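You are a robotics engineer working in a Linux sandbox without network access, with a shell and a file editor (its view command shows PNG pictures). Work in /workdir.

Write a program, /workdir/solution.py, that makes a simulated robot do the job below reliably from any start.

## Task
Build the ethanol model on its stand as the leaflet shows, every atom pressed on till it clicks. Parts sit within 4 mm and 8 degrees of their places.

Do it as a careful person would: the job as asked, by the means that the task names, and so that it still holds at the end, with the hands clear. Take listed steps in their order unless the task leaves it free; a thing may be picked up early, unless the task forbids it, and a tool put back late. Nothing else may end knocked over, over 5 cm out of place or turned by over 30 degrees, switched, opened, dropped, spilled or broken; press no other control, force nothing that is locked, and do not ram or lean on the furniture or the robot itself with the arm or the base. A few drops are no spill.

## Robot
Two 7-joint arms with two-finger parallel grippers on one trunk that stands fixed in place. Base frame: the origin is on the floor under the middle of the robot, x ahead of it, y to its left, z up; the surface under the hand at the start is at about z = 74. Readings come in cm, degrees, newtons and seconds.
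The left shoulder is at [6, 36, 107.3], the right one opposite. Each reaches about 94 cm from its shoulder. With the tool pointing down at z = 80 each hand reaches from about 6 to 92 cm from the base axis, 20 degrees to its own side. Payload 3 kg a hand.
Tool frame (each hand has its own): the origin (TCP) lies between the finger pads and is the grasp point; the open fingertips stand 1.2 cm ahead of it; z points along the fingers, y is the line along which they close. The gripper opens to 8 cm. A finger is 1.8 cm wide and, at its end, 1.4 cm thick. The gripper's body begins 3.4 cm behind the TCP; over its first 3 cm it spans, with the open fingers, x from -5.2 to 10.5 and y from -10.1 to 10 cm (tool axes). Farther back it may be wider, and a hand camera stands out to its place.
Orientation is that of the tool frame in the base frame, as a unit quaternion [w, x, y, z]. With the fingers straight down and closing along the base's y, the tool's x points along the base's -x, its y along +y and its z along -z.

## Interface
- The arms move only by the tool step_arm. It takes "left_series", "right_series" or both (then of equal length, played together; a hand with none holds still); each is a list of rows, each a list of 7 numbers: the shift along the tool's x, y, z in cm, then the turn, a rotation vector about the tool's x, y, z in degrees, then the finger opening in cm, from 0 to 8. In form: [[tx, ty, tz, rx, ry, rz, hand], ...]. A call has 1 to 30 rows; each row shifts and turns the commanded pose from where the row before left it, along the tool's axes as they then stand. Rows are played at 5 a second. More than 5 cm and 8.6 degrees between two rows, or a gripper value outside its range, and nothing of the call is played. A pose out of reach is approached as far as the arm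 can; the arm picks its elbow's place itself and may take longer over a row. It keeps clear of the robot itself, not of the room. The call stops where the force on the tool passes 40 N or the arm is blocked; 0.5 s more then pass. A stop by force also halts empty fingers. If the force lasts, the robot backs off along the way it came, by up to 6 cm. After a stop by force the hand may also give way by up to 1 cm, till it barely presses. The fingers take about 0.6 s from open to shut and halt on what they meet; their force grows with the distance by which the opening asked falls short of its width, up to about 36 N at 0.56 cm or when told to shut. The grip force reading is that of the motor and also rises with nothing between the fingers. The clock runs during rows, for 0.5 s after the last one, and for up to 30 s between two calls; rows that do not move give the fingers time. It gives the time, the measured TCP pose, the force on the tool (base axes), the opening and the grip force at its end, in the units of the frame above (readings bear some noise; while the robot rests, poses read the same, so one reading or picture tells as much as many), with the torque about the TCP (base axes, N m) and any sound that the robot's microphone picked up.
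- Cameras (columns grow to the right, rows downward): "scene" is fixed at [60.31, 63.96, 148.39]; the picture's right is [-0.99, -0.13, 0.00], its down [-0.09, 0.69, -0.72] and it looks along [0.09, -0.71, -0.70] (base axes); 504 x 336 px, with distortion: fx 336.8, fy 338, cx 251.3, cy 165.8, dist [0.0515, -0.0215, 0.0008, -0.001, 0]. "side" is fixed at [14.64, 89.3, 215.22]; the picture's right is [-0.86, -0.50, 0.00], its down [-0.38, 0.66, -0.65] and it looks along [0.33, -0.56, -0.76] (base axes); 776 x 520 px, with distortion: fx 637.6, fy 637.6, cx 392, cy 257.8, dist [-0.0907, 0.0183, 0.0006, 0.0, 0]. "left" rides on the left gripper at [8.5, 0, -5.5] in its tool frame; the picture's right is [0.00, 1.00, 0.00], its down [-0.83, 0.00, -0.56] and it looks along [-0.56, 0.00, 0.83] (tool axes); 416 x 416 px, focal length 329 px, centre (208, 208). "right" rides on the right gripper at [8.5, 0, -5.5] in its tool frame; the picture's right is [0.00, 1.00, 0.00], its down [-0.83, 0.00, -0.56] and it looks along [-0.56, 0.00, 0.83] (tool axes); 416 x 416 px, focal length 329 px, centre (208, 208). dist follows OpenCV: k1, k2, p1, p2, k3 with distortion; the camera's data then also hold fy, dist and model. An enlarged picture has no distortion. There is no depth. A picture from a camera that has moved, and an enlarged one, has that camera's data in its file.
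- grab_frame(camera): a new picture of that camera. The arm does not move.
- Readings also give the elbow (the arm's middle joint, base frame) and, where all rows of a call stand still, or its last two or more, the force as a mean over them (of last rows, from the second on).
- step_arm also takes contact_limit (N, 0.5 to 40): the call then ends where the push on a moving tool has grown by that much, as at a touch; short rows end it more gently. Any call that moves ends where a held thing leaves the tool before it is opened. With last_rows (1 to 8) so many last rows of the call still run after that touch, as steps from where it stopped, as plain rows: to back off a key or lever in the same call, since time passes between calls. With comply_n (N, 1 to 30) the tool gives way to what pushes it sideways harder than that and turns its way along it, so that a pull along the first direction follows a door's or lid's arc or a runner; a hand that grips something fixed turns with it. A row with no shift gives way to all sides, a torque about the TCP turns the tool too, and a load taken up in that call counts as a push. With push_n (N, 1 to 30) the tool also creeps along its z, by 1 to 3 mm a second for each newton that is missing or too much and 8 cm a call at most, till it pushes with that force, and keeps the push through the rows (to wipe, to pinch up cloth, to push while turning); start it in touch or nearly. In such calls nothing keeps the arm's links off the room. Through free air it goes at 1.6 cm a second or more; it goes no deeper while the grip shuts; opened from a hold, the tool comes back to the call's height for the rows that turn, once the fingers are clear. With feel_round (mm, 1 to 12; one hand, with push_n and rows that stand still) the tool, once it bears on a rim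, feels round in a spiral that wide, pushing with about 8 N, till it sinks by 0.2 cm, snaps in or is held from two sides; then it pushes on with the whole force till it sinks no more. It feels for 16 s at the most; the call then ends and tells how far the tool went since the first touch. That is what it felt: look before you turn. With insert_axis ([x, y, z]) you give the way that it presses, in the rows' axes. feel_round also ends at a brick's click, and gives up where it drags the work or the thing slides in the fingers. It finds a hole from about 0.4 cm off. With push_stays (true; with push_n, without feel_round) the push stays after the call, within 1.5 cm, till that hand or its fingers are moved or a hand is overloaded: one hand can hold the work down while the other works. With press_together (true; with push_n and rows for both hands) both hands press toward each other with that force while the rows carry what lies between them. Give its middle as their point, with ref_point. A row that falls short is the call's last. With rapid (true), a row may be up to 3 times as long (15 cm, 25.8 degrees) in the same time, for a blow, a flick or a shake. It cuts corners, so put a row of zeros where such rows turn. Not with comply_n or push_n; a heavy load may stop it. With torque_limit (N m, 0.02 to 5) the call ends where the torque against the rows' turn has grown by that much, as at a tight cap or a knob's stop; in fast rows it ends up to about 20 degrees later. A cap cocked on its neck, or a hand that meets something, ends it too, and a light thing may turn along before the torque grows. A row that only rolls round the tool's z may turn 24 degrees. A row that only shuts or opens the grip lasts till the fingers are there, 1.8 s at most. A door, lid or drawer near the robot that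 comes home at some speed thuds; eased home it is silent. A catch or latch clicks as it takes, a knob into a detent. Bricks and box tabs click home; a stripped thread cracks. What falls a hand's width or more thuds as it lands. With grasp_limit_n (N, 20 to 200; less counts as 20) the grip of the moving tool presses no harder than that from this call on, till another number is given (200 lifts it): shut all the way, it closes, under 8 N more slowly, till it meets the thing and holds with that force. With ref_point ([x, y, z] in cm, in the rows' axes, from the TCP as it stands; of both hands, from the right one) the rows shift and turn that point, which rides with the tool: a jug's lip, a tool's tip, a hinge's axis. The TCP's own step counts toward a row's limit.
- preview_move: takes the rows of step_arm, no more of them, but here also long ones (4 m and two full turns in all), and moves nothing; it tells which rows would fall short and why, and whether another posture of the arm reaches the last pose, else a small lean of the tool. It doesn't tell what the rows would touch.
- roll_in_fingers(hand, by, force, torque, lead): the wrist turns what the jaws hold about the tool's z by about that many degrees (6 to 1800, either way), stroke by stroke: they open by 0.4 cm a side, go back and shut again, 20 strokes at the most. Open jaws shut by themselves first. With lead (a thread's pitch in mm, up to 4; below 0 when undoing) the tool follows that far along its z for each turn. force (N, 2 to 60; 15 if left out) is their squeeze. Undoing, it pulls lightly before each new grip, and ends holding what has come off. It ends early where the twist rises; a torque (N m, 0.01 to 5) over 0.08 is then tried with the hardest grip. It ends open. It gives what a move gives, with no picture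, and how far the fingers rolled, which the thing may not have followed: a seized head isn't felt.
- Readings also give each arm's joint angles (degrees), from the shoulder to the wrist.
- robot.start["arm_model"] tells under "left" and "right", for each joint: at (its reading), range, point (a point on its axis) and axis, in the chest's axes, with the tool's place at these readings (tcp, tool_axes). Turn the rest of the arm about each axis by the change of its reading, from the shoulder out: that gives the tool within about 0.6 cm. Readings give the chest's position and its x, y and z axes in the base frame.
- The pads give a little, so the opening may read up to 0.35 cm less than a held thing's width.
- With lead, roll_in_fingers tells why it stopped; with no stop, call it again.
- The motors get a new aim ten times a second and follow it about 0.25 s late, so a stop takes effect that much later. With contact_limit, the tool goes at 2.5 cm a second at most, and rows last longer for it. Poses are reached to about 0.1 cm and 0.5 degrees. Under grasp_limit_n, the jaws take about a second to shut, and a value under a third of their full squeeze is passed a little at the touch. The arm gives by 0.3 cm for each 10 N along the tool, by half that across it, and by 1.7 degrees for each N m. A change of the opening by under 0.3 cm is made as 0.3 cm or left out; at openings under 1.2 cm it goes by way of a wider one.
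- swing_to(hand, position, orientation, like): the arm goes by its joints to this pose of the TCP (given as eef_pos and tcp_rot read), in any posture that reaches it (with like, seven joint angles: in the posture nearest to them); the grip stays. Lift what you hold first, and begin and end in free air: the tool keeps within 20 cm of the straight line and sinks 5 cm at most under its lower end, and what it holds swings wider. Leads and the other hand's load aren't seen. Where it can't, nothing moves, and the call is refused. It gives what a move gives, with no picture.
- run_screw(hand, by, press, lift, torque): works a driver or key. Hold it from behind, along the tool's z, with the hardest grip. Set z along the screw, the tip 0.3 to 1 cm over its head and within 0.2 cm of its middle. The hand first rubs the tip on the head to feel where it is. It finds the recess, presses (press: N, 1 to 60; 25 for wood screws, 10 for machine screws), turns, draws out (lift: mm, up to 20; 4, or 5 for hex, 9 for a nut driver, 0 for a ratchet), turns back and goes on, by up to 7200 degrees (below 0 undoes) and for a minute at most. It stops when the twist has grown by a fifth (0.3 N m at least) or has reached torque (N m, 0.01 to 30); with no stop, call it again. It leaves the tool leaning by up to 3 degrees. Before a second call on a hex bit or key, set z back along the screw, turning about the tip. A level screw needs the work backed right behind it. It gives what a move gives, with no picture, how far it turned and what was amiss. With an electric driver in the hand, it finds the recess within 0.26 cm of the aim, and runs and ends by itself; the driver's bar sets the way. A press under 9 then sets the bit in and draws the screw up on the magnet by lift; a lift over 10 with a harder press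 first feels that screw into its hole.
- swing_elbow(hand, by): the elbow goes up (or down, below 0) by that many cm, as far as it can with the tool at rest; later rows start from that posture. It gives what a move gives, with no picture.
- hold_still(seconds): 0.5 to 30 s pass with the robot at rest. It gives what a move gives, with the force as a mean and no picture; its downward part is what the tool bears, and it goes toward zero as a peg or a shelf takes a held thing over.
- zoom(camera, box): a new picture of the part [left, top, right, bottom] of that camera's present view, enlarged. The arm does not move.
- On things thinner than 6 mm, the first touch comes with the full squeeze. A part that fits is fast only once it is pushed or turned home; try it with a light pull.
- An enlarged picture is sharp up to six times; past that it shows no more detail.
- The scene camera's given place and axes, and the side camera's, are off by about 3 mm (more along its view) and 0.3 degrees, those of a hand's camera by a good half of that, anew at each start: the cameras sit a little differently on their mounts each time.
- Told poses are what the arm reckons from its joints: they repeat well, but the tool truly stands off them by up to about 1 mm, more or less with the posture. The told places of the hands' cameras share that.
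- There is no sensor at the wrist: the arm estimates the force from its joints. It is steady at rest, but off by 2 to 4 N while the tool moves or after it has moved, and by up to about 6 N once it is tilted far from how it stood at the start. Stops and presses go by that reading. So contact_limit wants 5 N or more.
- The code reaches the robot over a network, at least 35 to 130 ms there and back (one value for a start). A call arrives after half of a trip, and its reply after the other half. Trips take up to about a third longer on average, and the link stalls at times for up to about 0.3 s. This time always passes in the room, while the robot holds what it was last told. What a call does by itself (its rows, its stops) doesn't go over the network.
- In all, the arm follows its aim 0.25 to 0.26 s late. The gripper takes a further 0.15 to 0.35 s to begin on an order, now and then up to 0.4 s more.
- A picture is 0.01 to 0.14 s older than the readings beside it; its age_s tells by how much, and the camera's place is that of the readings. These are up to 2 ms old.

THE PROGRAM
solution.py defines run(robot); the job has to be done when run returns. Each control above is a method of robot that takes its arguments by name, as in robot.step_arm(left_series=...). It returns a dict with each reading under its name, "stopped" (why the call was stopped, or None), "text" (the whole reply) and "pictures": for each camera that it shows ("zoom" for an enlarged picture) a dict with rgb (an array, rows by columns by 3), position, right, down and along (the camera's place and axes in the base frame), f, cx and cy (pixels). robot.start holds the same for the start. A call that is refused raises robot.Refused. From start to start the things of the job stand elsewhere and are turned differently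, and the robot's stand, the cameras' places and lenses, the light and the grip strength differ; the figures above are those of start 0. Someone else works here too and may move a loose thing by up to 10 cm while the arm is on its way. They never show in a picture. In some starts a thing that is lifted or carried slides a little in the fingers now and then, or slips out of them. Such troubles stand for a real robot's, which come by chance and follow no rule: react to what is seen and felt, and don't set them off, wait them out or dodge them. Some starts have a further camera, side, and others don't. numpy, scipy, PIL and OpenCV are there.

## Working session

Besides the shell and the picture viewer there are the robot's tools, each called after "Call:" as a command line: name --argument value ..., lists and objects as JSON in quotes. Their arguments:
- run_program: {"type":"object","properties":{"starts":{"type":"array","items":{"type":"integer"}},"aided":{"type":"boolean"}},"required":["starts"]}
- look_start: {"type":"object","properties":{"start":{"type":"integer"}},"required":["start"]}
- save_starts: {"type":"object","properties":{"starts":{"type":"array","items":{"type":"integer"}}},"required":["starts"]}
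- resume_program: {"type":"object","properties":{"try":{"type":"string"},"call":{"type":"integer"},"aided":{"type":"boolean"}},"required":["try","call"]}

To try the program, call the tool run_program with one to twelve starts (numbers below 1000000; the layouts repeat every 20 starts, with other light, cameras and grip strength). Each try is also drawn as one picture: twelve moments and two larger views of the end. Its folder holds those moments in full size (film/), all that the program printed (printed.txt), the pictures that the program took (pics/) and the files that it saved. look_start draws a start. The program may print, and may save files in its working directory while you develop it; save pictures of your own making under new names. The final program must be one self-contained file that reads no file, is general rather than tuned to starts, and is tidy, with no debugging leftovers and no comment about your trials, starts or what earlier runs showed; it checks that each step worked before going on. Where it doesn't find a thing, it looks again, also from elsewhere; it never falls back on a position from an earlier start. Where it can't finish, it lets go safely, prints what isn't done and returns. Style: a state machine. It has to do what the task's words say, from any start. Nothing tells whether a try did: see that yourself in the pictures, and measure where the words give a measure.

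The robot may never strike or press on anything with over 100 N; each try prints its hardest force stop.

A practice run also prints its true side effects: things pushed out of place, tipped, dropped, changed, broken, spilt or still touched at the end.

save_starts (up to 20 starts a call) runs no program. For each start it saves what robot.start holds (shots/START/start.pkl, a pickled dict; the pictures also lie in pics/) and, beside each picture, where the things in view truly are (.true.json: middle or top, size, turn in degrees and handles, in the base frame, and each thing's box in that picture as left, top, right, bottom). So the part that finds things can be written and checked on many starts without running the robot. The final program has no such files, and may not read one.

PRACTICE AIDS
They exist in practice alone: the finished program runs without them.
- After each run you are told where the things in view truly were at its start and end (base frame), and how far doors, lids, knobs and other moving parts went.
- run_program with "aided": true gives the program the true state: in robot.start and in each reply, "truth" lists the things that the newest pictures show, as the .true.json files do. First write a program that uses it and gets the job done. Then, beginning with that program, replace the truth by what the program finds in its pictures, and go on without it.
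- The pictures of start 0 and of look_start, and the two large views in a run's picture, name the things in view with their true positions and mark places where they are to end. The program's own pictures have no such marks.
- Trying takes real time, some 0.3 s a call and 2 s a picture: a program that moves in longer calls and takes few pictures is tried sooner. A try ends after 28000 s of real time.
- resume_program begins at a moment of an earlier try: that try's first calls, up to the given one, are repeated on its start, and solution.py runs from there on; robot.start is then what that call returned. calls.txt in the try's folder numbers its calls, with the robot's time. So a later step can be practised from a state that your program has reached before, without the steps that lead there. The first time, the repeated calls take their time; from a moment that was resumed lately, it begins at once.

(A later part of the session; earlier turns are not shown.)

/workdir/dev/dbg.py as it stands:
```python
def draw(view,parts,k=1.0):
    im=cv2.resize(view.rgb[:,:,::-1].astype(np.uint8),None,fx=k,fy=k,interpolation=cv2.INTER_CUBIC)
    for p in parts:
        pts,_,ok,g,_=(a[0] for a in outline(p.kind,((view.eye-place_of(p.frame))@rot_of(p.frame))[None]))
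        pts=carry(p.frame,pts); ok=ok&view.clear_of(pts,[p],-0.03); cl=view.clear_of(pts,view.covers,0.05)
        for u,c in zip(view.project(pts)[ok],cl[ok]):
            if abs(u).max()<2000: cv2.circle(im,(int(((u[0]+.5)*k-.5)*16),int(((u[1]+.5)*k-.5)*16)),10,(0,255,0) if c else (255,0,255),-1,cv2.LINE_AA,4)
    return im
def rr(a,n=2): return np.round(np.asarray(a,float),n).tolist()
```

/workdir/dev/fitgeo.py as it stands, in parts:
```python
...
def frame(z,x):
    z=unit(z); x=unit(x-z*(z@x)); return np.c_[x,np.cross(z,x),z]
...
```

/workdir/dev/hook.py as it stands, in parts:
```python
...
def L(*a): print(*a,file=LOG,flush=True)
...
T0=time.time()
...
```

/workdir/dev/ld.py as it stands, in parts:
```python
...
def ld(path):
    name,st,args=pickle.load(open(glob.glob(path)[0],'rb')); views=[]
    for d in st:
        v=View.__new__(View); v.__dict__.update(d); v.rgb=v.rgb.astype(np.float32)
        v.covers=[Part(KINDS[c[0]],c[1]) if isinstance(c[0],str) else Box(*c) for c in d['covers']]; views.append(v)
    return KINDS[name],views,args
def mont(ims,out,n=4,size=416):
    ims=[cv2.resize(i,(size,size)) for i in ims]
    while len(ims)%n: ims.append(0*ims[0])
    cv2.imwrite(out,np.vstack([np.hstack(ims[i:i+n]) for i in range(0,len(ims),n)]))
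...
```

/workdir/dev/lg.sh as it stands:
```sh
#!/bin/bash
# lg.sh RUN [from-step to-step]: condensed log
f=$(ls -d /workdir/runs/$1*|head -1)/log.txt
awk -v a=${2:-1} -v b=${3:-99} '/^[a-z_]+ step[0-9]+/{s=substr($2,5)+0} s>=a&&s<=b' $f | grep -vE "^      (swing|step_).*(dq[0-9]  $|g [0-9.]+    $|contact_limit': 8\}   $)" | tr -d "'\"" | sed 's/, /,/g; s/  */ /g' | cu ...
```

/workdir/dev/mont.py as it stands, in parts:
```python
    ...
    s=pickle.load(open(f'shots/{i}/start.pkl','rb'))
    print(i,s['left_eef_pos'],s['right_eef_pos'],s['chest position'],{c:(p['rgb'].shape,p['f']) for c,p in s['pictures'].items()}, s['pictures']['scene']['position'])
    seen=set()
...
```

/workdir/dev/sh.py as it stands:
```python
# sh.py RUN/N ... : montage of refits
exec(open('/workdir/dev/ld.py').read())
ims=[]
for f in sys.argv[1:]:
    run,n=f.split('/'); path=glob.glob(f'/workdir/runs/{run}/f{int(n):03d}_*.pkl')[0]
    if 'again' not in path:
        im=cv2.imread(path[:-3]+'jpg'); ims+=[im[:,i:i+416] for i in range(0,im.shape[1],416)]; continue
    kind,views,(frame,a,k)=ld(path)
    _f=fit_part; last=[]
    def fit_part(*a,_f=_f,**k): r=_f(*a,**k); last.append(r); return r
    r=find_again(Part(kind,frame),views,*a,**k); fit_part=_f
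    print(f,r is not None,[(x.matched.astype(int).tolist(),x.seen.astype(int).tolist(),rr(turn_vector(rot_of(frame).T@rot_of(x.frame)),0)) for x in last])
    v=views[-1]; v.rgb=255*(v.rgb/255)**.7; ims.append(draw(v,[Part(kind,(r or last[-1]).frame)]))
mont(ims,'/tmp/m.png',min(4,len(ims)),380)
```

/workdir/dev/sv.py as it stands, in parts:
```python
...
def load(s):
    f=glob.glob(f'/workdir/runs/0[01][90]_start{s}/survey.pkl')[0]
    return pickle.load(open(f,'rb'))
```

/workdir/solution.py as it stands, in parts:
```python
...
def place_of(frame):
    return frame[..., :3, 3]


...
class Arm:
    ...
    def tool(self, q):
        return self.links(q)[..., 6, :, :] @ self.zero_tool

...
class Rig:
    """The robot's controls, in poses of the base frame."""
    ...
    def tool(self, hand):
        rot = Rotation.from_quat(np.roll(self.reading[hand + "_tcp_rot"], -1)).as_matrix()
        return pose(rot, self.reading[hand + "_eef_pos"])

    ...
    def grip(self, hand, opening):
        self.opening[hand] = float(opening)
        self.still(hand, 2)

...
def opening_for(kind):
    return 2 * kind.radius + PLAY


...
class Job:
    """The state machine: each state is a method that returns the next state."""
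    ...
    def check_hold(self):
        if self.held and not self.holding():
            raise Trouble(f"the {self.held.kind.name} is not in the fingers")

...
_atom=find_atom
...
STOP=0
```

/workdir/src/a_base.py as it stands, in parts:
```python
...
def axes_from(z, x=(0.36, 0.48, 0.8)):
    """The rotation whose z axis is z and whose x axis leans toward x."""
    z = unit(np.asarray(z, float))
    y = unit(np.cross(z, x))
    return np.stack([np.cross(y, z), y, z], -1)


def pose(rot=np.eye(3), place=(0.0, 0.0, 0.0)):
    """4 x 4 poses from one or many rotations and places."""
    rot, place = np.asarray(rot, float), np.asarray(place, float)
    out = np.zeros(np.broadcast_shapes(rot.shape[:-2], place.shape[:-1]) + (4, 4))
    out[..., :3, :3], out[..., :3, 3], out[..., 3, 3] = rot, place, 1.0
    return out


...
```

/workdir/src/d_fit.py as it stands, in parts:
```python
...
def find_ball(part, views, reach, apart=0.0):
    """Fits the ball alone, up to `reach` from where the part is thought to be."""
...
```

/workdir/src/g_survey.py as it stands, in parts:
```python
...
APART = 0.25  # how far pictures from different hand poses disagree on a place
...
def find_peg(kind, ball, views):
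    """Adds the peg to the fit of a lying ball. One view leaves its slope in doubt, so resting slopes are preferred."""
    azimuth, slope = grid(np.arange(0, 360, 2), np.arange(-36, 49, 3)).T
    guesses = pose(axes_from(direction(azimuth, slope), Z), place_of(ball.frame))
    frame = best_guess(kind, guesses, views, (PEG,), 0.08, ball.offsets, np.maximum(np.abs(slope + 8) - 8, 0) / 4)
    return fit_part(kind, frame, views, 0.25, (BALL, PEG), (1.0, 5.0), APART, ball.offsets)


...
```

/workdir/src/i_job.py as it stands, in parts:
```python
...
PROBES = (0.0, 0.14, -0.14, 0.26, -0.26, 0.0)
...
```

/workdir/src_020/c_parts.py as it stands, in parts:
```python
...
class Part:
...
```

```bash
cd /workdir
ls shots | tr '\n' ' '; python3 - <<'EOF'
import pickle
ids={tuple(pickle.load(open(f'/workdir/shots/{i}/start.pkl','rb'))['left_eef_pos']):i for i in range(20)}
open('/workdir/dev/ids.py','w').write('IDS='+repr(ids)+'\n')
print(len(ids))
EOF
cat > dev/faults.py <<'EOF'

# ======== fault injection (dev)
PLANS={0:[(1,'lift'),(3,'hole'),(6,'carry')],1:[(2,'hover'),(5,'lift'),(9,'hole')],2:[(1,'hole'),(5,'hole'),(7,'carry')],
       3:[(1,'carry'),(6,'hole'),(8,'lift')],4:[(4,'carry'),(5,'hover'),(6,'lift')],5:[(1,'hover'),(6,'hover'),(9,'hover')]}
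TODO=[]
def drop(s,what):
    key=(len(s.world.built)+1,what)
    if key in TODO and s.held:
        TODO.remove(key); L('  FAULT',key,rr(place_of(s.rig.tool(s.hand)))); print('FAULT',key)
        s.rig.grip(s.hand,opening_for(s.held.kind)); s.rig.still(s.hand,5); s.rig.grip(s.hand,0); s.check_hold()
_bring=Job.bring
def bring(s): drop(s,'lift'); return _bring(s)
Job.bring=bring
_cm=Job.check_move
def check_move(s,stopped):
    if s.held and s.way_out is None and s.posts[s.hand] is None and np.linalg.norm(place_of(s.rig.tool(s.hand))-place_of(s.part.frame))>9: drop(s,'carry')
    return _cm(s,stopped)
Job.check_move=check_move
_press=Job.press
def press(s): drop(s,'hover'); return _press(s)
Job.press=press
_still=Rig.still
def still(r,hand,rows,**o):
    s=JOB[0]
    if o.get('push_n')==14: drop(s,'hole')
    return _still(r,hand,rows,**o)
Rig.still=still
def run(robot):
    n=IDS[tuple(robot.start['left_eef_pos'])]; TODO[:]=PLANS[n%6]; JOB[0]=Job(robot)
    try: JOB[0].run()
    except Exception: L(traceback.format_exc()); print(traceback.format_exc()[-600:])
    print('real',round(time.time()-T0))
EOF
cat > mk.sh <<'EOF'
#!/bin/bash
# mk.sh final | mk.sh faults | mk.sh [STOP after n atoms]
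cd /workdir
if [ "$1" = final ]; then cat src/[a-z]_*.py > solution.py
elif [ "$1" = faults ]; then (cat src/[a-z]_*.py dev/dbg.py dev/hook.py dev/ids.py dev/faults.py; echo "STOP=${2:-0}") > solution.py
else (cat src/[a-z]_*.py dev/dbg.py dev/hook.py; echo "STOP=${1:-0}") > solution.py; fi
python3 -m py_compile solution.py && wc -l solution.py
EOF
./mk.sh faults
```

```text
0 1 10 11 12 13 14 15 16 17 18 19 2 3 4 5 6 7 8 9 20
1802 solution.py
```

Call:
run_program --starts '[0,1,2,3,4,5]' --aided true

```text
start 0: the program ran to its end; ended at 701 s after 436 calls; force stops 0; side effects: none; picture: runs/021_start0/film.png
truly, at the start (base frame, cm): plain carbon atom middle [74.6, -28.4, 78.0], turned -125.0 degrees; pegged carbon atom middle [83.0, -14.0, 75.6], turned -19.0 degrees; oxygen atom middle [79.2, -36.8, 77.0], turned -125.0 degrees; hydrogen atom middle [72.4, 30.1, 76.4], turned -115.0 degrees; hydrogen atom middle [69.8, 24.5, 76.4], turned -115.0 degrees; hydrogen atom middle [67.1, 18.9, 76.4], turned -115.0 degrees; hydrogen atom middle [80.7, 26.2, 76.4], turned -115.0 degrees; hydrogen atom middle [78.1, 20.6, 76.4], turned -115.0 degrees; hydrogen atom middle [75.5, 15.0, 76.4], turned -115.0 degrees; safety spectacles middle [60.3, 55.9, 92.4], turned -100.0 degrees; 20 g calibration weight middle [78.0, 50.0, 91.6], turned -90.0 degrees; weight tray middle [78.0, 52.0, 90.7], turned -90.0 degrees; 50 g calibration weight middle [78.0, 53.2, 92.0], turned -90.0 degrees; hydrogen atom board middle [74.0, 22.5, 75.2], turned -115.0 degrees; 100 g calibration weight middle [78.0, 57.2, 92.3], turned -90.0 degrees; large atom board middle [76.6, -35.0, 75.5], turned -125.0 degrees
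truly, at the end (base frame, cm): plain carbon atom middle [74.0, -7.9, 86.0], turned -90.0 degrees; pegged carbon atom middle [74.0, -7.9, 91.0], turned -90.0 degrees; oxygen atom middle [74.0, -12.4, 94.5], turned -90.0 degrees; hydrogen atom middle [74.0, -14.0, 98.8], turned 133.0 degrees; hydrogen atom middle [77.2, -6.1, 94.1], turned 110.0 degrees; hydrogen atom middle [77.2, -9.7, 84.8], turned 39.0 degrees; hydrogen atom middle [70.8, -6.1, 94.1], turned -116.0 degrees; hydrogen atom middle [70.8, -9.8, 84.8], turned -63.0 degrees; hydrogen atom middle [74.0, -4.3, 84.8], turned -176.0 degrees; safety spectacles middle [60.3, 55.9, 92.4], turned -100.0 degrees
truly, parts that move: lab balance tare button slides from 0 (shut) to 2 (open) mm: -0 at the start, -0 to -0 on the way, -0 at the end; lab balance side door slides from 0 (shut) to 108 (open) mm: 0 at the start, 0 to 0 on the way, 0 at the end
FAULT (1, 'lift')
Step 1: the plain carbon is not in the fingers.
Step 1: no loose plain carbon is in sight.
FAULT (3, 'hole')
FAULT (6, 'carry')
Step 6: the oxygen is not in the fingers.
The ethanol model is built.
real 1193

start 1: the program ran to its end; ended at 772 s after 464 calls; force stops 0; side effects: none; picture: runs/021_start1/film.png
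truly, at the start (base frame, cm): plain carbon atom middle [41.3, -45.4, 78.0], turned -68.0 degrees; pegged carbon atom middle [35.0, -59.2, 75.6], turned 51.0 degrees; oxygen atom middle [50.9, -46.0, 77.0], turned -68.0 degrees; hydrogen atom middle [52.3, 20.6, 76.4], turned -116.0 degrees; hydrogen atom middle [49.6, 15.0, 76.4], turned -116.0 degrees; hydrogen atom middle [46.9, 9.5, 76.4], turned -116.0 degrees; hydrogen atom middle [60.6, 16.6, 76.4], turned -116.0 degrees; hydrogen atom middle [57.9, 11.0, 76.4], turned -116.0 degrees; hydrogen atom middle [55.2, 5.4, 76.4], turned -116.0 degrees; lab balance tare button middle [66.6, 39.0, 96.1], slid to -0.0 (shut 0.0, open 0.2); 20 g calibration weight middle [53.0, 40.0, 91.6], turned -90.0 degrees; lab balance side door middle [78.5, 34.9, 109.2], slid to 0.0 (shut 0.0, open 10.8); weight tray middle [53.0, 42.0, 90.7], turned -90.0 degrees; hydrogen atom board middle [53.8, 13.0, 75.2], turned -116.0 degrees; 50 g calibration weight middle [53.0, 43.2, 92.0], turned -90.0 degrees; 100 g calibration weight middle [53.0, 47.2, 92.3], turned -90.0 degrees
truly, at the end (base frame, cm): plain carbon atom middle [49.0, -17.9, 86.0], turned 30.0 degrees; pegged carbon atom middle [49.0, -17.9, 91.0], turned -91.0 degrees; oxygen atom middle [48.9, -22.4, 94.5], turned -90.0 degrees; hydrogen atom middle [48.9, -24.0, 98.8], turned -170.0 degrees; hydrogen atom middle [52.2, -16.1, 94.1], turned 104.0 degrees; hydrogen atom middle [52.2, -19.7, 84.8], turned 64.0 degrees; hydrogen atom middle [45.9, -16.0, 94.1], turned -121.0 degrees; hydrogen atom middle [45.8, -19.7, 84.8], turned -60.0 degrees; hydrogen atom middle [49.0, -14.2, 84.8], turned 146.0 degrees; safety spectacles middle [35.2, 45.9, 92.4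], turned -100.0 degrees; 20 g calibration weight middle [53.0, 40.0, 91.6], turned -90.0 degrees; 50 g calibration weight middle [53.0, 43.2, 92.0], turned -90.0 degrees; weight tray middle [53.0, 42.0, 90.7], turned -90.0 degrees
truly, parts that move: lab balance tare button slides from 0 (shut) to 2 (open) mm: -0 at the start, -0 to -0 on the way, -0 at the end; lab balance side door slides from 0 (shut) to 108 (open) mm: 0 at the start, 0 to 0 on the way, 0 at the end
FAULT (2, 'hover')
Step 2: the hydrogen is not in the fingers.
FAULT (5, 'lift')
Step 5: the pegged carbon is not in the fingers.
Step 5: the pegged carbon is no longer where it was.
FAULT (9, 'hole')
The ethanol model is built.
real 1269

start 2: the program ran to its end; ended at 667 s after 414 calls; force stops 0; side effects: none; picture: runs/021_start2/film.png
truly, at the start (base frame, cm): plain carbon atom middle [35.9, -29.5, 78.0], turned -86.0 degrees; pegged carbon atom middle [60.9, -22.4, 75.6], turned 93.0 degrees; oxygen atom middle [44.9, -33.0, 77.0], turned -85.0 degrees; hydrogen atom middle [42.2, 26.1, 76.4], turned -80.0 degrees; hydrogen atom middle [43.3, 20.0, 76.4], turned -80.0 degrees; hydrogen atom middle [44.4, 13.8, 76.4], turned -80.0 degrees; hydrogen atom middle [51.3, 27.7, 76.4], turned -80.0 degrees; hydrogen atom middle [52.4, 21.5, 76.4], turned -80.0 degrees; hydrogen atom middle [53.5, 15.4, 76.4], turned -80.0 degrees; lab balance side door middle [83.5, 44.9, 109.2], slid to 0.0 (shut 0.0, open 10.8); lab balance tare button middle [71.6, 49.0, 96.1], slid to -0.0 (shut 0.0, open 0.2); large atom board middle [41.7, -33.2, 75.5], turned -86.0 degrees; 20 g calibration weight middle [58.0, 50.0, 91.6], turned -90.0 degrees; hydrogen atom board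 middle [47.9, 20.8, 75.2], turned -80.0 degrees; weight tray middle [58.0, 52.0, 90.7], turned -90.0 degrees; 50 g calibration weight middle [58.0, 53.2, 92.0], turned -90.0 degrees
truly, at the end (base frame, cm): plain carbon atom middle [54.0, -7.9, 86.0], turned -90.0 degrees; pegged carbon atom middle [54.0, -7.9, 91.0], turned -90.0 degrees; oxygen atom middle [54.0, -12.4, 94.5], turned -89.0 degrees; hydrogen atom middle [54.0, -14.0, 98.8], turned -161.0 degrees; hydrogen atom middle [57.2, -6.1, 94.1], turned 95.0 degrees; hydrogen atom middle [54.0, -4.2, 84.8], turned 180.0 degrees; hydrogen atom middle [50.8, -6.1, 94.1], turned -120.0 degrees; hydrogen atom middle [50.8, -9.7, 84.8], turned -57.0 degrees; hydrogen atom middle [57.1, -9.8, 84.8], turned 60.0 degrees; safety spectacles middle [40.2, 55.9, 92.4], turned -100.0 degrees
truly, parts that move: lab balance side door slides from 0 (shut) to 108 (open) mm: 0 at the start, 0 to 0 on the way, 0 at the end; lab balance tare button slides from 0 (shut) to 2 (open) mm: -0 at the start, -0 to -0 on the way, -0 at the end
FAULT (1, 'hole')
FAULT (5, 'hole')
FAULT (7, 'carry')
Step 7: the hydrogen is not in the fingers.
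The ethanol model is built.
real 1114

start 3: the program ran to its end; ended at 840 s after 511 calls; force stops 0; side effects: none; picture: runs/021_start3/film.png
truly, at the start (base frame, cm): plain carbon atom middle [37.7, -35.6, 78.0], turned -53.0 degrees; pegged carbon atom middle [43.1, -14.2, 76.0], turned -25.0 degrees; oxygen atom middle [47.1, -33.7, 77.0], turned -53.0 degrees; hydrogen atom middle [42.5, 26.8, 76.4], turned -117.0 degrees; hydrogen atom middle [39.6, 21.3, 76.4], turned -117.0 degrees; hydrogen atom middle [36.8, 15.8, 76.4], turned -117.0 degrees; hydrogen atom middle [50.7, 22.6, 76.4], turned -117.0 degrees; hydrogen atom middle [47.8, 17.1, 76.4], turned -117.0 degrees; hydrogen atom middle [45.0, 11.6, 76.4], turned -117.0 degrees; lab balance side door middle [73.5, 44.8, 109.2], slid to 0.0 (shut 0.0, open 10.8); leaflet middle [70.7, -7.2, 87.3], turned -98.0 degrees; large atom board middle [44.6, -35.7, 75.5], turned -53.0 degrees; lab balance tare button middle [61.7, 49.0, 96.1], slid to -0.0 (shut 0.0, open 0.2); hydrogen atom board middle [43.8, 19.2, 75.2], turned -117.0 degrees; 20 g calibration weight middle [48.0, 50.0, 91.6], turned -90.0 degrees; balance pan middle [73.7, 55.0, 99.3], turned -90.0 degrees
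truly, at the end (base frame, cm): plain carbon atom middle [44.0, -7.9, 86.0], turned -91.0 degrees; pegged carbon atom middle [44.0, -7.9, 91.0], turned -90.0 degrees; oxygen atom middle [44.0, -12.4, 94.5], turned -93.0 degrees; hydrogen atom middle [40.8, -6.1, 94.1], turned -120.0 degrees; hydrogen atom middle [47.2, -6.1, 94.1], turned 109.0 degrees; hydrogen atom middle [44.1, -4.3, 84.8], turned 176.0 degrees; hydrogen atom middle [38.3, 31.7, 75.0], turned -86.0 degrees; hydrogen atom middle [40.8, -9.7, 84.8], turned -90.0 degrees; hydrogen atom middle [47.1, -9.8, 84.8], turned 63.0 degrees; safety spectacles middle [30.3, 55.9, 92.4], turned -100.0 degrees; 20 g calibration weight middle [48.0, 50.0, 91.6], turned -90.0 degrees
truly, parts that move: lab balance side door slides from 0 (shut) to 108 (open) mm: 0 at the start, 0 to 0 on the way, 0 at the end; lab balance tare button slides from 0 (shut) to 2 (open) mm: -0 at the start, -0 to -0 on the way, -0 at the end
FAULT (1, 'carry')
Step 1: the plain carbon is not in the fingers.
FAULT (6, 'hole')
FAULT (8, 'lift')
Step 8: the hydrogen is not in the fingers.
Step 8: the hydrogen is no longer where it was.
Step 9: there is no room for the planned grip on the hydrogen.
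Step 9: no loose hydrogen is in sight.
Step 9: no loose hydrogen is in sight.
Step 9: no loose hydrogen is in sight.
Step 9: no loose hydrogen is in sight.
Step 9: there is no room for the planned grip on the hydrogen.
Step 9: no loose hydrogen is in sight.
Step 9: no loose hydrogen is in sight.
Step 9: no grip on the hydrogen was found.
Step 9: there is no room for the planned grip on the hydrogen.
Step 9: no loose hydrogen is in sight.
Step 9: no loose hydrogen is in sight.
Not done: hydrogen not pressed on.
real 1417

start 4: the program ran to its end; ended at 829 s after 529 calls; force stops 0; side effects: none; picture: runs/021_start4/film.png
truly, at the start (base frame, cm): plain carbon atom middle [53.2, -27.8, 78.0], turned -87.0 degrees; pegged carbon atom middle [47.7, -45.6, 75.6], turned -88.0 degrees; oxygen atom middle [62.1, -31.5, 77.0], turned -87.0 degrees; hydrogen atom middle [47.4, 21.0, 76.4], turned -82.0 degrees; hydrogen atom middle [48.3, 14.8, 76.4], turned -82.0 degrees; hydrogen atom middle [49.1, 8.7, 76.4], turned -82.0 degrees; hydrogen atom middle [56.5, 22.3, 76.4], turned -82.0 degrees; hydrogen atom middle [57.4, 16.1, 76.4], turned -82.0 degrees; hydrogen atom middle [58.2, 10.0, 76.4], turned -82.0 degrees; lab balance side door middle [83.5, 44.8, 109.2], slid to 0.0 (shut 0.0, open 10.8); 20 g calibration weight middle [58.0, 50.0, 91.6], turned -90.0 degrees; large atom board middle [58.9, -31.7, 75.5], turned -87.0 degrees; weight tray middle [58.0, 52.0, 90.7], turned -90.0 degrees; 50 g calibration weight middle [58.0, 53.2, 92.0], turned -90.0 degrees; lab balance middle [81.0, 55.0, 105.5], turned -90.0 degrees; hydrogen atom board middle [52.9, 15.5, 75.2], turned -82.0 degrees
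truly, at the end (base frame, cm): plain carbon atom middle [54.0, -7.9, 86.0], turned -91.0 degrees; pegged carbon atom middle [54.0, -7.9, 91.0], turned -90.0 degrees; oxygen atom middle [54.0, -12.4, 94.5], turned -90.0 degrees; hydrogen atom middle [50.9, -6.1, 94.1], turned -120.0 degrees; hydrogen atom middle [50.8, -9.7, 84.8], turned 132.0 degrees; hydrogen atom middle [57.1, -9.8, 84.8], turned 59.0 degrees; hydrogen atom middle [53.9, -14.0, 98.8], turned -159.0 degrees; hydrogen atom middle [57.2, -6.1, 94.1], turned 116.0 degrees; hydrogen atom middle [54.0, -4.3, 84.8], turned 180.0 degrees; safety spectacles middle [40.3, 55.9, 92.4], turned -100.0 degrees
truly, parts that move: lab balance side door slides from 0 (shut) to 108 (open) mm: 0 at the start, 0 to 0 on the way, 0 at the end
Step 1: the plain carbon is no longer where it was.
Step 1: no loose plain carbon is in sight.
FAULT (4, 'carry')
Step 4: the hydrogen is not in the fingers.
FAULT (5, 'hover')
Step 5: the pegged carbon is not in the fingers.
FAULT (6, 'lift')
Step 6: the oxygen is not in the fingers.
The ethanol model is built.
real 1318

start 5: the program ran to its end; ended at 944 s after 583 calls; force stops 0; side effects: none; picture: runs/021_start5/film.png
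truly, at the start (base frame, cm): plain carbon atom middle [40.3, -31.0, 78.0], turned -70.0 degrees; pegged carbon atom middle [32.5, -37.2, 75.6], turned -122.0 degrees; oxygen atom middle [49.9, -32.0, 77.0], turned -70.0 degrees; hydrogen atom middle [32.0, 11.7, 76.4], turned -56.0 degrees; hydrogen atom middle [35.4, 6.6, 76.4], turned -56.0 degrees; hydrogen atom middle [38.9, 1.4, 76.4], turned -56.0 degrees; hydrogen atom middle [39.6, 16.8, 76.4], turned -56.0 degrees; hydrogen atom middle [43.1, 11.7, 76.4], turned -56.0 degrees; hydrogen atom middle [46.5, 6.5, 76.4], turned -56.0 degrees; large atom board middle [46.9, -33.1, 75.5], turned -70.0 degrees; leaflet middle [71.0, 2.3, 87.3], turned -81.0 degrees; lab balance side door middle [73.5, 44.8, 109.2], slid to 0.0 (shut 0.0, open 10.8); lab balance tare button middle [61.7, 49.0, 96.1], slid to -0.0 (shut 0.0, open 0.2); hydrogen atom board middle [39.3, 9.2, 75.2], turned -56.0 degrees; 20 g calibration weight middle [48.0, 50.0, 91.6], turned -90.0 degrees; weight tray middle [48.0, 52.0, 90.7], turned -90.0 degrees
truly, at the end (base frame, cm): plain carbon atom middle [44.0, -7.9, 86.0], turned 29.0 degrees; pegged carbon atom middle [44.0, -7.9, 91.0], turned -90.0 degrees; oxygen atom middle [44.0, -12.4, 94.5], turned -90.0 degrees; hydrogen atom middle [40.8, -6.1, 94.1], turned -116.0 degrees; hydrogen atom middle [40.8, -9.7, 84.8], turned -92.0 degrees; hydrogen atom middle [47.1, -9.8, 84.8], turned 63.0 degrees; hydrogen atom middle [44.1, -14.0, 98.8], turned 151.0 degrees; hydrogen atom middle [47.1, -6.1, 94.1], turned 100.0 degrees; hydrogen atom middle [44.0, -4.3, 84.8], turned 173.0 degrees; safety spectacles middle [30.3, 55.9, 92.4], turned -100.0 degrees; 20 g calibration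 weight middle [48.0, 50.0, 91.6], turned -90.0 degrees
truly, parts that move: lab balance side door slides from 0 (shut) to 108 (open) mm: 0 at the start, 0 to 0 on the way, 0 at the end; lab balance tare button slides from 0 (shut) to 2 (open) mm: -0 at the start, -0 to -0 on the way, -0 at the end
FAULT (1, 'hover')
Step 1: the plain carbon is not in the fingers.
Step 5: the pegged carbon is no longer where it was.
FAULT (6, 'hover')
Step 6: the oxygen is not in the fingers.
FAULT (9, 'hover')
Step 9: the hydrogen is not in the fingers.
The ethanol model is built.
real 1540
```

```bash
cd /workdir; W=150 dev/lg.sh 021_start3 8 9 | grep -E "again|plan|atom|TROUBLE|FAULT|state#" | head -60
```

```text
 plan right 2.1 pos[0.0,0.0,0.35] pitch80.0 slant-10.0 roll-44.6 [57.0,51.0,-1.0,78.0,-12.0,52.0,-79.0]
 again#84 hyd ([49.56,23.2,76.41],d,[0.02,0.06,-0.12],turn,[-0.1,-0.1,0.0]) [105,55,0]/[105,64,0]
 again#85 hyd ([49.61,23.16,76.55],d,[0.05,-0.04,0.14],turn,[-0.0,0.9,-0.0]) [201,128,0]/[209,129,0]
 again#86 hyd ([49.59,23.17,81.97],d,[-0.1,0.08,-0.16],turn,[0.6,-3.2,-0.0]) [70,65,0]/[74,66,0]
 FAULT (8,lift) [49.67,23.1,82.51]
 atom#87 hyd [49.6,23.2,76.6] None 
 plan right 1.1 pos[-0.0,-0.0,0.35] pitch40.0 slant0.0 roll50.0 [61.0,13.0,1.0,118.0,-35.0,88.0,-105.0]
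 again#88 hyd None 
 TROUBLE the hydrogen is no longer where it was
 state# 89
 atom#90 hyd [37.1,31.0,76.4] (hyd,[37.1,31.1,75.7],17.0,-17.0) [120,56,0]/[120,62,0]
 atom#91 hyd [41.6,27.5,76.4] (hyd,[41.3,27.4,76.5],-27.0,1.0) [120,66,0]/[120,66,0]
 plan right 2.4 pos[0.0,0.0,0.35] pitch90.0 slant0.0 roll4.9 [61.0,49.0,0.0,82.0,-1.0,49.0,-91.0]
 again#92 hyd ([41.38,27.45,76.46],d,[0.04,0.09,-0.07],turn,[0.0,-1.1,-0.0]) [104,64,0]/[104,64,0]
 again#93 hyd ([41.38,27.46,76.46],d,[-0.0,0.01,-0.0],turn,[0.2,-0.1,0.0]) [201,127,0]/[208,128,0]
 again#94 hyd ([41.31,27.46,81.95],d,[-0.03,0.01,-0.05],turn,[-0.1,-0.0,-0.0]) [70,60,0]/[73,64,0]
 again#95 hyd ([37.17,-4.02,95.74],d,[0.01,0.02,0.05],turn,[0.1,-0.4,-0.0]) [69,62,0]/[74,64,0]
 again#96 hyd ([38.21,-4.67,95.24],d,[0.02,-0.01,-0.02],turn,[0.0,0.0,-0.0]) [72,63,0]/[74,64,0]
 plan right 12.2 pos[0.0,0.0,0.35] pitch-50.0 slant-30.0 roll-129.2 [68.0,46.0,-1.0,93.0,-22.0,30.0,32.0]
 again#98 hyd ([37.14,31.28,75.46],d,[0.09,0.14,-0.28],turn,[0.1,0.7,-0.0]) [120,25,0]/[120,29,0]
 again#99 hyd ([37.22,31.34,75.39],d,[0.07,0.06,-0.08],turn,[-0.0,0.2,-0.0]) [233,38,0]/[240,49,0]
 TROUBLE there is no room for the planned grip on the hydrogen
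 state# 100
 atom#101 hyd [37.2,31.3,75.4] None 
 TROUBLE no loose hydrogen is in sight
 state# 102
 atom#103 hyd [37.1,31.3,76.4] None 
 TROUBLE no loose hydrogen is in sight
 state# 104
 atom#105 hyd [37.1,31.3,76.4] None 
 TROUBLE no loose hydrogen is in sight
 state# 106
 TROUBLE no loose hydrogen is in sight
 state# 107
 atom#108 hyd [37.1,31.0,76.4] (hyd,[37.1,31.1,75.7],17.0,-17.0) [120,55,0]/[120,62,0]
 plan right 12.1 pos[-0.0,-0.0,0.35] pitch-50.0 slant-30.0 roll-129.2 [68.0,46.0,-1.0,93.0,-22.0,30.0,32.0]
 again#109 hyd ([37.14,31.29,75.42],d,[0.08,0.14,-0.32],turn,[-0.0,0.5,-0.0]) [119,26,0]/[120,29,0]
 TROUBLE there is no room for the planned grip on the hydrogen
 state# 110
 atom#111 hyd [37.1,31.3,75.4] None 
 TROUBLE no loose hydrogen is in sight
 state# 112
 atom#113 hyd [37.1,31.3,76.4] None 
 TROUBLE no loose hydrogen is in sight
 state# 114
 atom#115 hyd [37.1,31.0,76.4] (hyd,[37.1,31.2,75.4],17.0,-15.0) [120,52,0]/[120,64,0]
 TROUBLE no grip on the hydrogen was found
 state# 116
 atom#117 hyd [37.1,31.0,76.4] (hyd,[37.0,31.1,75.7],17.0,-17.0) [120,54,0]/[120,62,0]
 plan right 12.7 pos[0.0,0.0,0.35] pitch-50.0 slant-30.0 roll-129.2 [68.0,46.0,-1.0,93.0,-22.0,30.0,32.0]
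 again#118 hyd ([37.18,31.27,75.44],d,[0.15,0.16,-0.27],turn,[0.1,0.7,-0.0]) [120,24,0]/[120,29,0]
 again#119 hyd ([37.2,31.3,75.41],d,[0.02,0.03,-0.03],turn,[-0.0,0.0,0.0]) [225,36,0]/[240,49,0]
 TROUBLE there is no room for the planned grip on the hydrogen
 state# 120
 atom#121 hyd [37.2,31.3,75.4] None 
 TROUBLE no loose hydrogen is in sight
 state# 122
 atom#123 hyd [37.1,31.3,76.4] None 
 TROUBLE no loose hydrogen is in sight
 state# 124
```

```bash
cd /workdir; for s in 0 4; do W=150 dev/lg.sh 021_start$s 1 1 | grep -E "again|plan|atom.* peg|holes|TROUBLE|FAULT" | head -24; echo; done
```

```text
 atom#2 peg [80.2,-16.3,77.0] (peg,[81.8,-15.3,76.1],46.0,-15.0) [193,107,0]/[215,116,0]
 atom#3 peg [75.5,-28.3,77.0] (pla,[74.8,-28.4,77.8],-180.0,-90.0) [180,27,0]/[203,131,0]
 holes#10 pla x [0.42,-0.91,0.03] z [0.02,-0.02,-1.0] doubt 0 [224,0,35]/[240,0,60]
 plan right 1.3 pos[0.0,0.0,0.35] pitch20.0 slant-0.0 roll-120.0 [14.0,35.0,-8.0,114.0,-9.0,10.0,22.0]
 again#11 pla ([74.58,-28.34,78.05],d,[-0.14,0.08,0.17],turn,[-1.0,-0.3,0.5]) [115,0,47]/[120,0,60]
 again#12 pla ([74.68,-28.37,77.97],d,[0.1,-0.02,-0.08],turn,[0.6,-0.6,-0.3]) [234,0,73]/[240,0,90]
 again#13 pla ([74.52,-28.28,83.56],d,[-0.12,0.04,0.05],turn,[-0.5,-0.2,-0.2]) [95,0,30]/[99,0,30]
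 FAULT (1,lift) [74.45,-28.3,83.89]
 atom#16 peg [80.2,-16.3,77.0] (peg,[81.8,-15.3,76.1],46.0,-15.0) [190,107,0]/[214,116,0]
 TROUBLE no loose plain carbon is in sight
 atom#27 peg [81.5,-14.5,77.0] (peg,[81.8,-15.3,76.1],46.0,-15.0) [221,123,0]/[228,128,0]
 atom#28 peg [75.0,-28.5,77.0] (pla,[74.8,-28.5,77.4],-180.0,-90.0) [110,12,0]/[110,68,0]
 holes#29 pla x [0.98,-0.2,0.04] z [0.03,-0.02,-1.0] doubt 320 [120,0,23]/[120,0,30]
 holes#30 pla x [0.59,0.81,-0.02] z [-0.0,-0.03,-1.0] doubt 0 [240,0,45]/[240,0,60]
 plan right 1.7 pos[0.0,-0.0,0.35] pitch20.0 slant-0.0 roll90.0 [19.0,37.0,-11.0,108.0,-23.0,24.0,67.0]
 again#31 pla ([74.61,-28.41,78.0],d,[0.08,0.0,-0.13],turn,[-0.2,1.1,-0.8]) [112,0,43]/[120,0,60]
 again#32 pla ([74.58,-28.38,78.03],d,[-0.03,0.03,0.02],turn,[0.2,-0.4,0.3]) [226,0,71]/[240,0,90]
 again#33 pla ([74.56,-28.24,83.48],d,[-0.06,0.03,-0.01],turn,[0.2,0.0,0.3]) [97,0,30]/[103,0,30]
 again#34 pla ([74.09,-8.01,89.23],d,[0.06,0.02,-0.05],turn,[0.1,-0.1,-0.0]) [101,0,30]/[102,0,30]
 again#35 pla ([74.04,-8.03,88.02],d,[-0.01,0.01,0.04],turn,[0.0,0.0,0.1]) [99,0,30]/[102,0,30]

 atom#2 peg [48.6,-45.9,77.0] (peg,[49.3,-46.2,76.1],163.0,-14.0) [107,55,0]/[107,65,0]
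 atom#3 peg [53.6,-27.7,77.0] (pla,[53.3,-27.9,77.7],-180.0,-90.0) [221,32,0]/[228,129,0]
 holes#10 pla x [0.9,-0.44,0.03] z [0.03,-0.01,-1.0] doubt 0 [227,0,62]/[240,0,90]
 plan left 1.5 pos[0.0,0.0,0.35] pitch20.0 slant0.0 roll120.0 [52.0,51.0,1.0,83.0,20.0,30.0,-50.0]
 again#11 pla ([53.13,-27.92,78.01],d,[-0.09,-0.06,0.26],turn,[0.3,-0.6,0.3]) [119,0,44]/[120,0,60]
 again#12 pla None 
 TROUBLE the plain carbon is no longer where it was
 atom#16 peg [48.6,-45.9,77.0] (peg,[49.3,-46.2,76.1],163.0,-13.0) [107,58,0]/[107,65,0]
 TROUBLE no loose plain carbon is in sight
 atom#24 peg [49.1,-45.7,77.0] (peg,[49.3,-46.2,76.1],160.0,-10.0) [104,62,0]/[107,63,0]
 atom#25 peg [53.4,-27.9,77.0] (pla,[53.3,-27.9,77.4],-180.0,-90.0) [108,14,0]/[108,63,0]
 holes#26 pla x [1.0,-0.04,0.03] z [0.03,-0.02,-1.0] doubt 320 [120,0,23]/[120,0,30]
 holes#27 pla x [0.9,-0.44,0.03] z [0.03,0.0,-1.0] doubt 0 [240,0,51]/[240,0,60]
 plan left 1.4 pos[0.0,-0.0,0.35] pitch20.0 slant-0.0 roll120.0 [51.0,50.0,2.0,83.0,17.0,30.0,-48.0]
 again#28 pla ([53.19,-27.92,78.03],d,[0.02,0.01,0.03],turn,[-0.4,-0.4,0.3]) [117,0,50]/[120,0,60]
 again#29 pla ([53.2,-27.95,78.01],d,[0.01,-0.04,-0.03],turn,[-0.2,0.0,0.2]) [214,0,79]/[240,0,90]
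 again#30 pla ([53.1,-27.85,83.56],d,[-0.0,0.06,0.07],turn,[0.5,-0.4,-0.3]) [91,0,30]/[92,0,30]
 again#31 pla ([53.89,-7.91,89.16],d,[-0.02,0.02,-0.0],turn,[-0.1,0.0,-0.1]) [93,0,30]/[95,0,30]
 again#32 pla ([53.9,-7.91,87.87],d,[0.01,-0.04,-0.03],turn,[0.1,-0.1,-0.1]) [90,0,30]/[95,0,30]
```

```bash
cd /workdir; python3 dev/sh.py 021_start4/12 021_start4/14 021_start3/101 021_start3/103 021_start3/105 021_start0/15 021_start3/108 2>&1 | tail -3; ls runs/021_start4 | head -40 | grep -E "f01[2-6]" | tr '\n' ' '
```

```text
021_start4/12 False [([113, 0, 0], [240, 0, 0], [0.0, 0.0, 0.0])]
f012_again.jpg f012_again.pkl f013_state.pkl f014_atom.jpg f014_atom.pkl f015_atom.jpg f015_atom.pkl f016_atom.jpg f016_atom.pkl 
```

View /tmp/m.png

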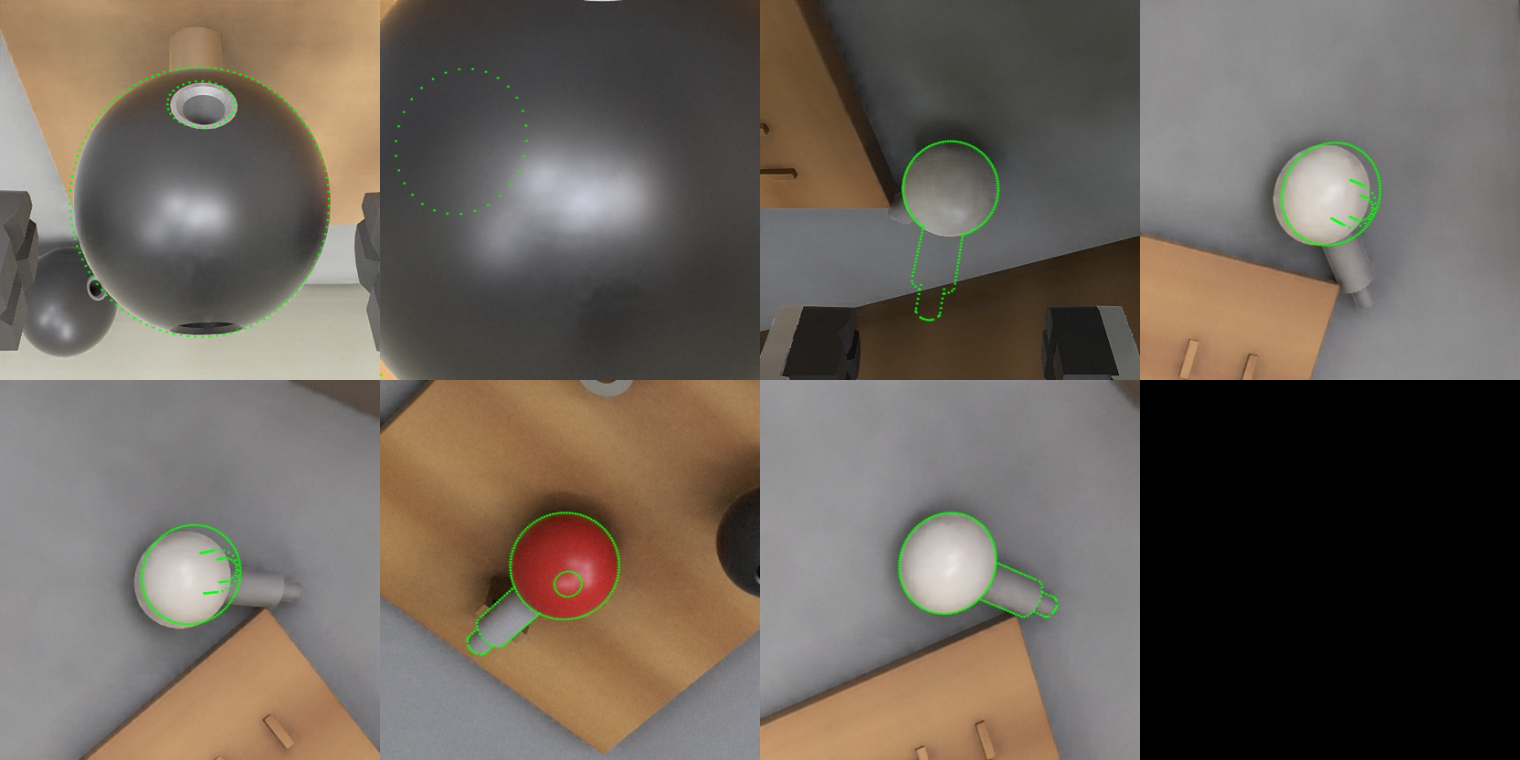

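```bash
cd /workdir; cat > /tmp/t.py <<'EOF'
exec(open('/workdir/dev/ld.py').read())
ims=[]
for n in (101,103,105,108,113):
    k,vs,(fr,)=ld(f'/workdir/runs/021_start3/f{n}_atom.pkl')
    ball=find_ball(Part(k,pose(axes_from(-Z),place_of(fr))),vs,2.2,APART); f=find_peg(k,ball,vs)
    print(n,len(vs),rr(place_of(ball.frame)),ball.matched,ball.seen,'|',rr(f.frame[:3,2]),f.matched,f.seen,rr(vs[0].eye,0))
    ims.append(draw(vs[-1],[Part(k,f.frame)]))
mont(ims,'/tmp/m.png',5,330)
EOF
python3 /tmp/t.py
```

```text
101 1 [37.16, 31.24, 75.48] [120.   0.   0.] [120.   0.   0.] | [0.91, 0.19, -0.38] [120.  14.   0.] [120.  28.   0.] [29.0, 23.0, 84.0]
103 1 [37.13, 31.15, 75.59] [120.   0.   0.] [120.   0.   0.] | [0.92, 0.21, -0.33] [120.  23.   0.] [120.  64.   0.] [30.0, 22.0, 125.0]
105 1 [37.05, 31.14, 75.55] [120.   0.   0.] [120.   0.   0.] | [0.92, 0.26, -0.29] [120.  36.   0.] [120.  62.   0.] [28.0, 26.0, 121.0]
108 1 [37.1, 31.15, 75.59] [120.   0.   0.] [120.   0.   0.] | [0.92, 0.28, -0.29] [120.  55.   0.] [120.  62.   0.] [24.0, 30.0, 128.0]
113 1 [37.14, 31.14, 75.58] [120.   0.   0.] [120.   0.   0.] | [0.92, 0.26, -0.28] [120.  38.   0.] [120.  64.   0.] [30.0, 22.0, 125.0]
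```

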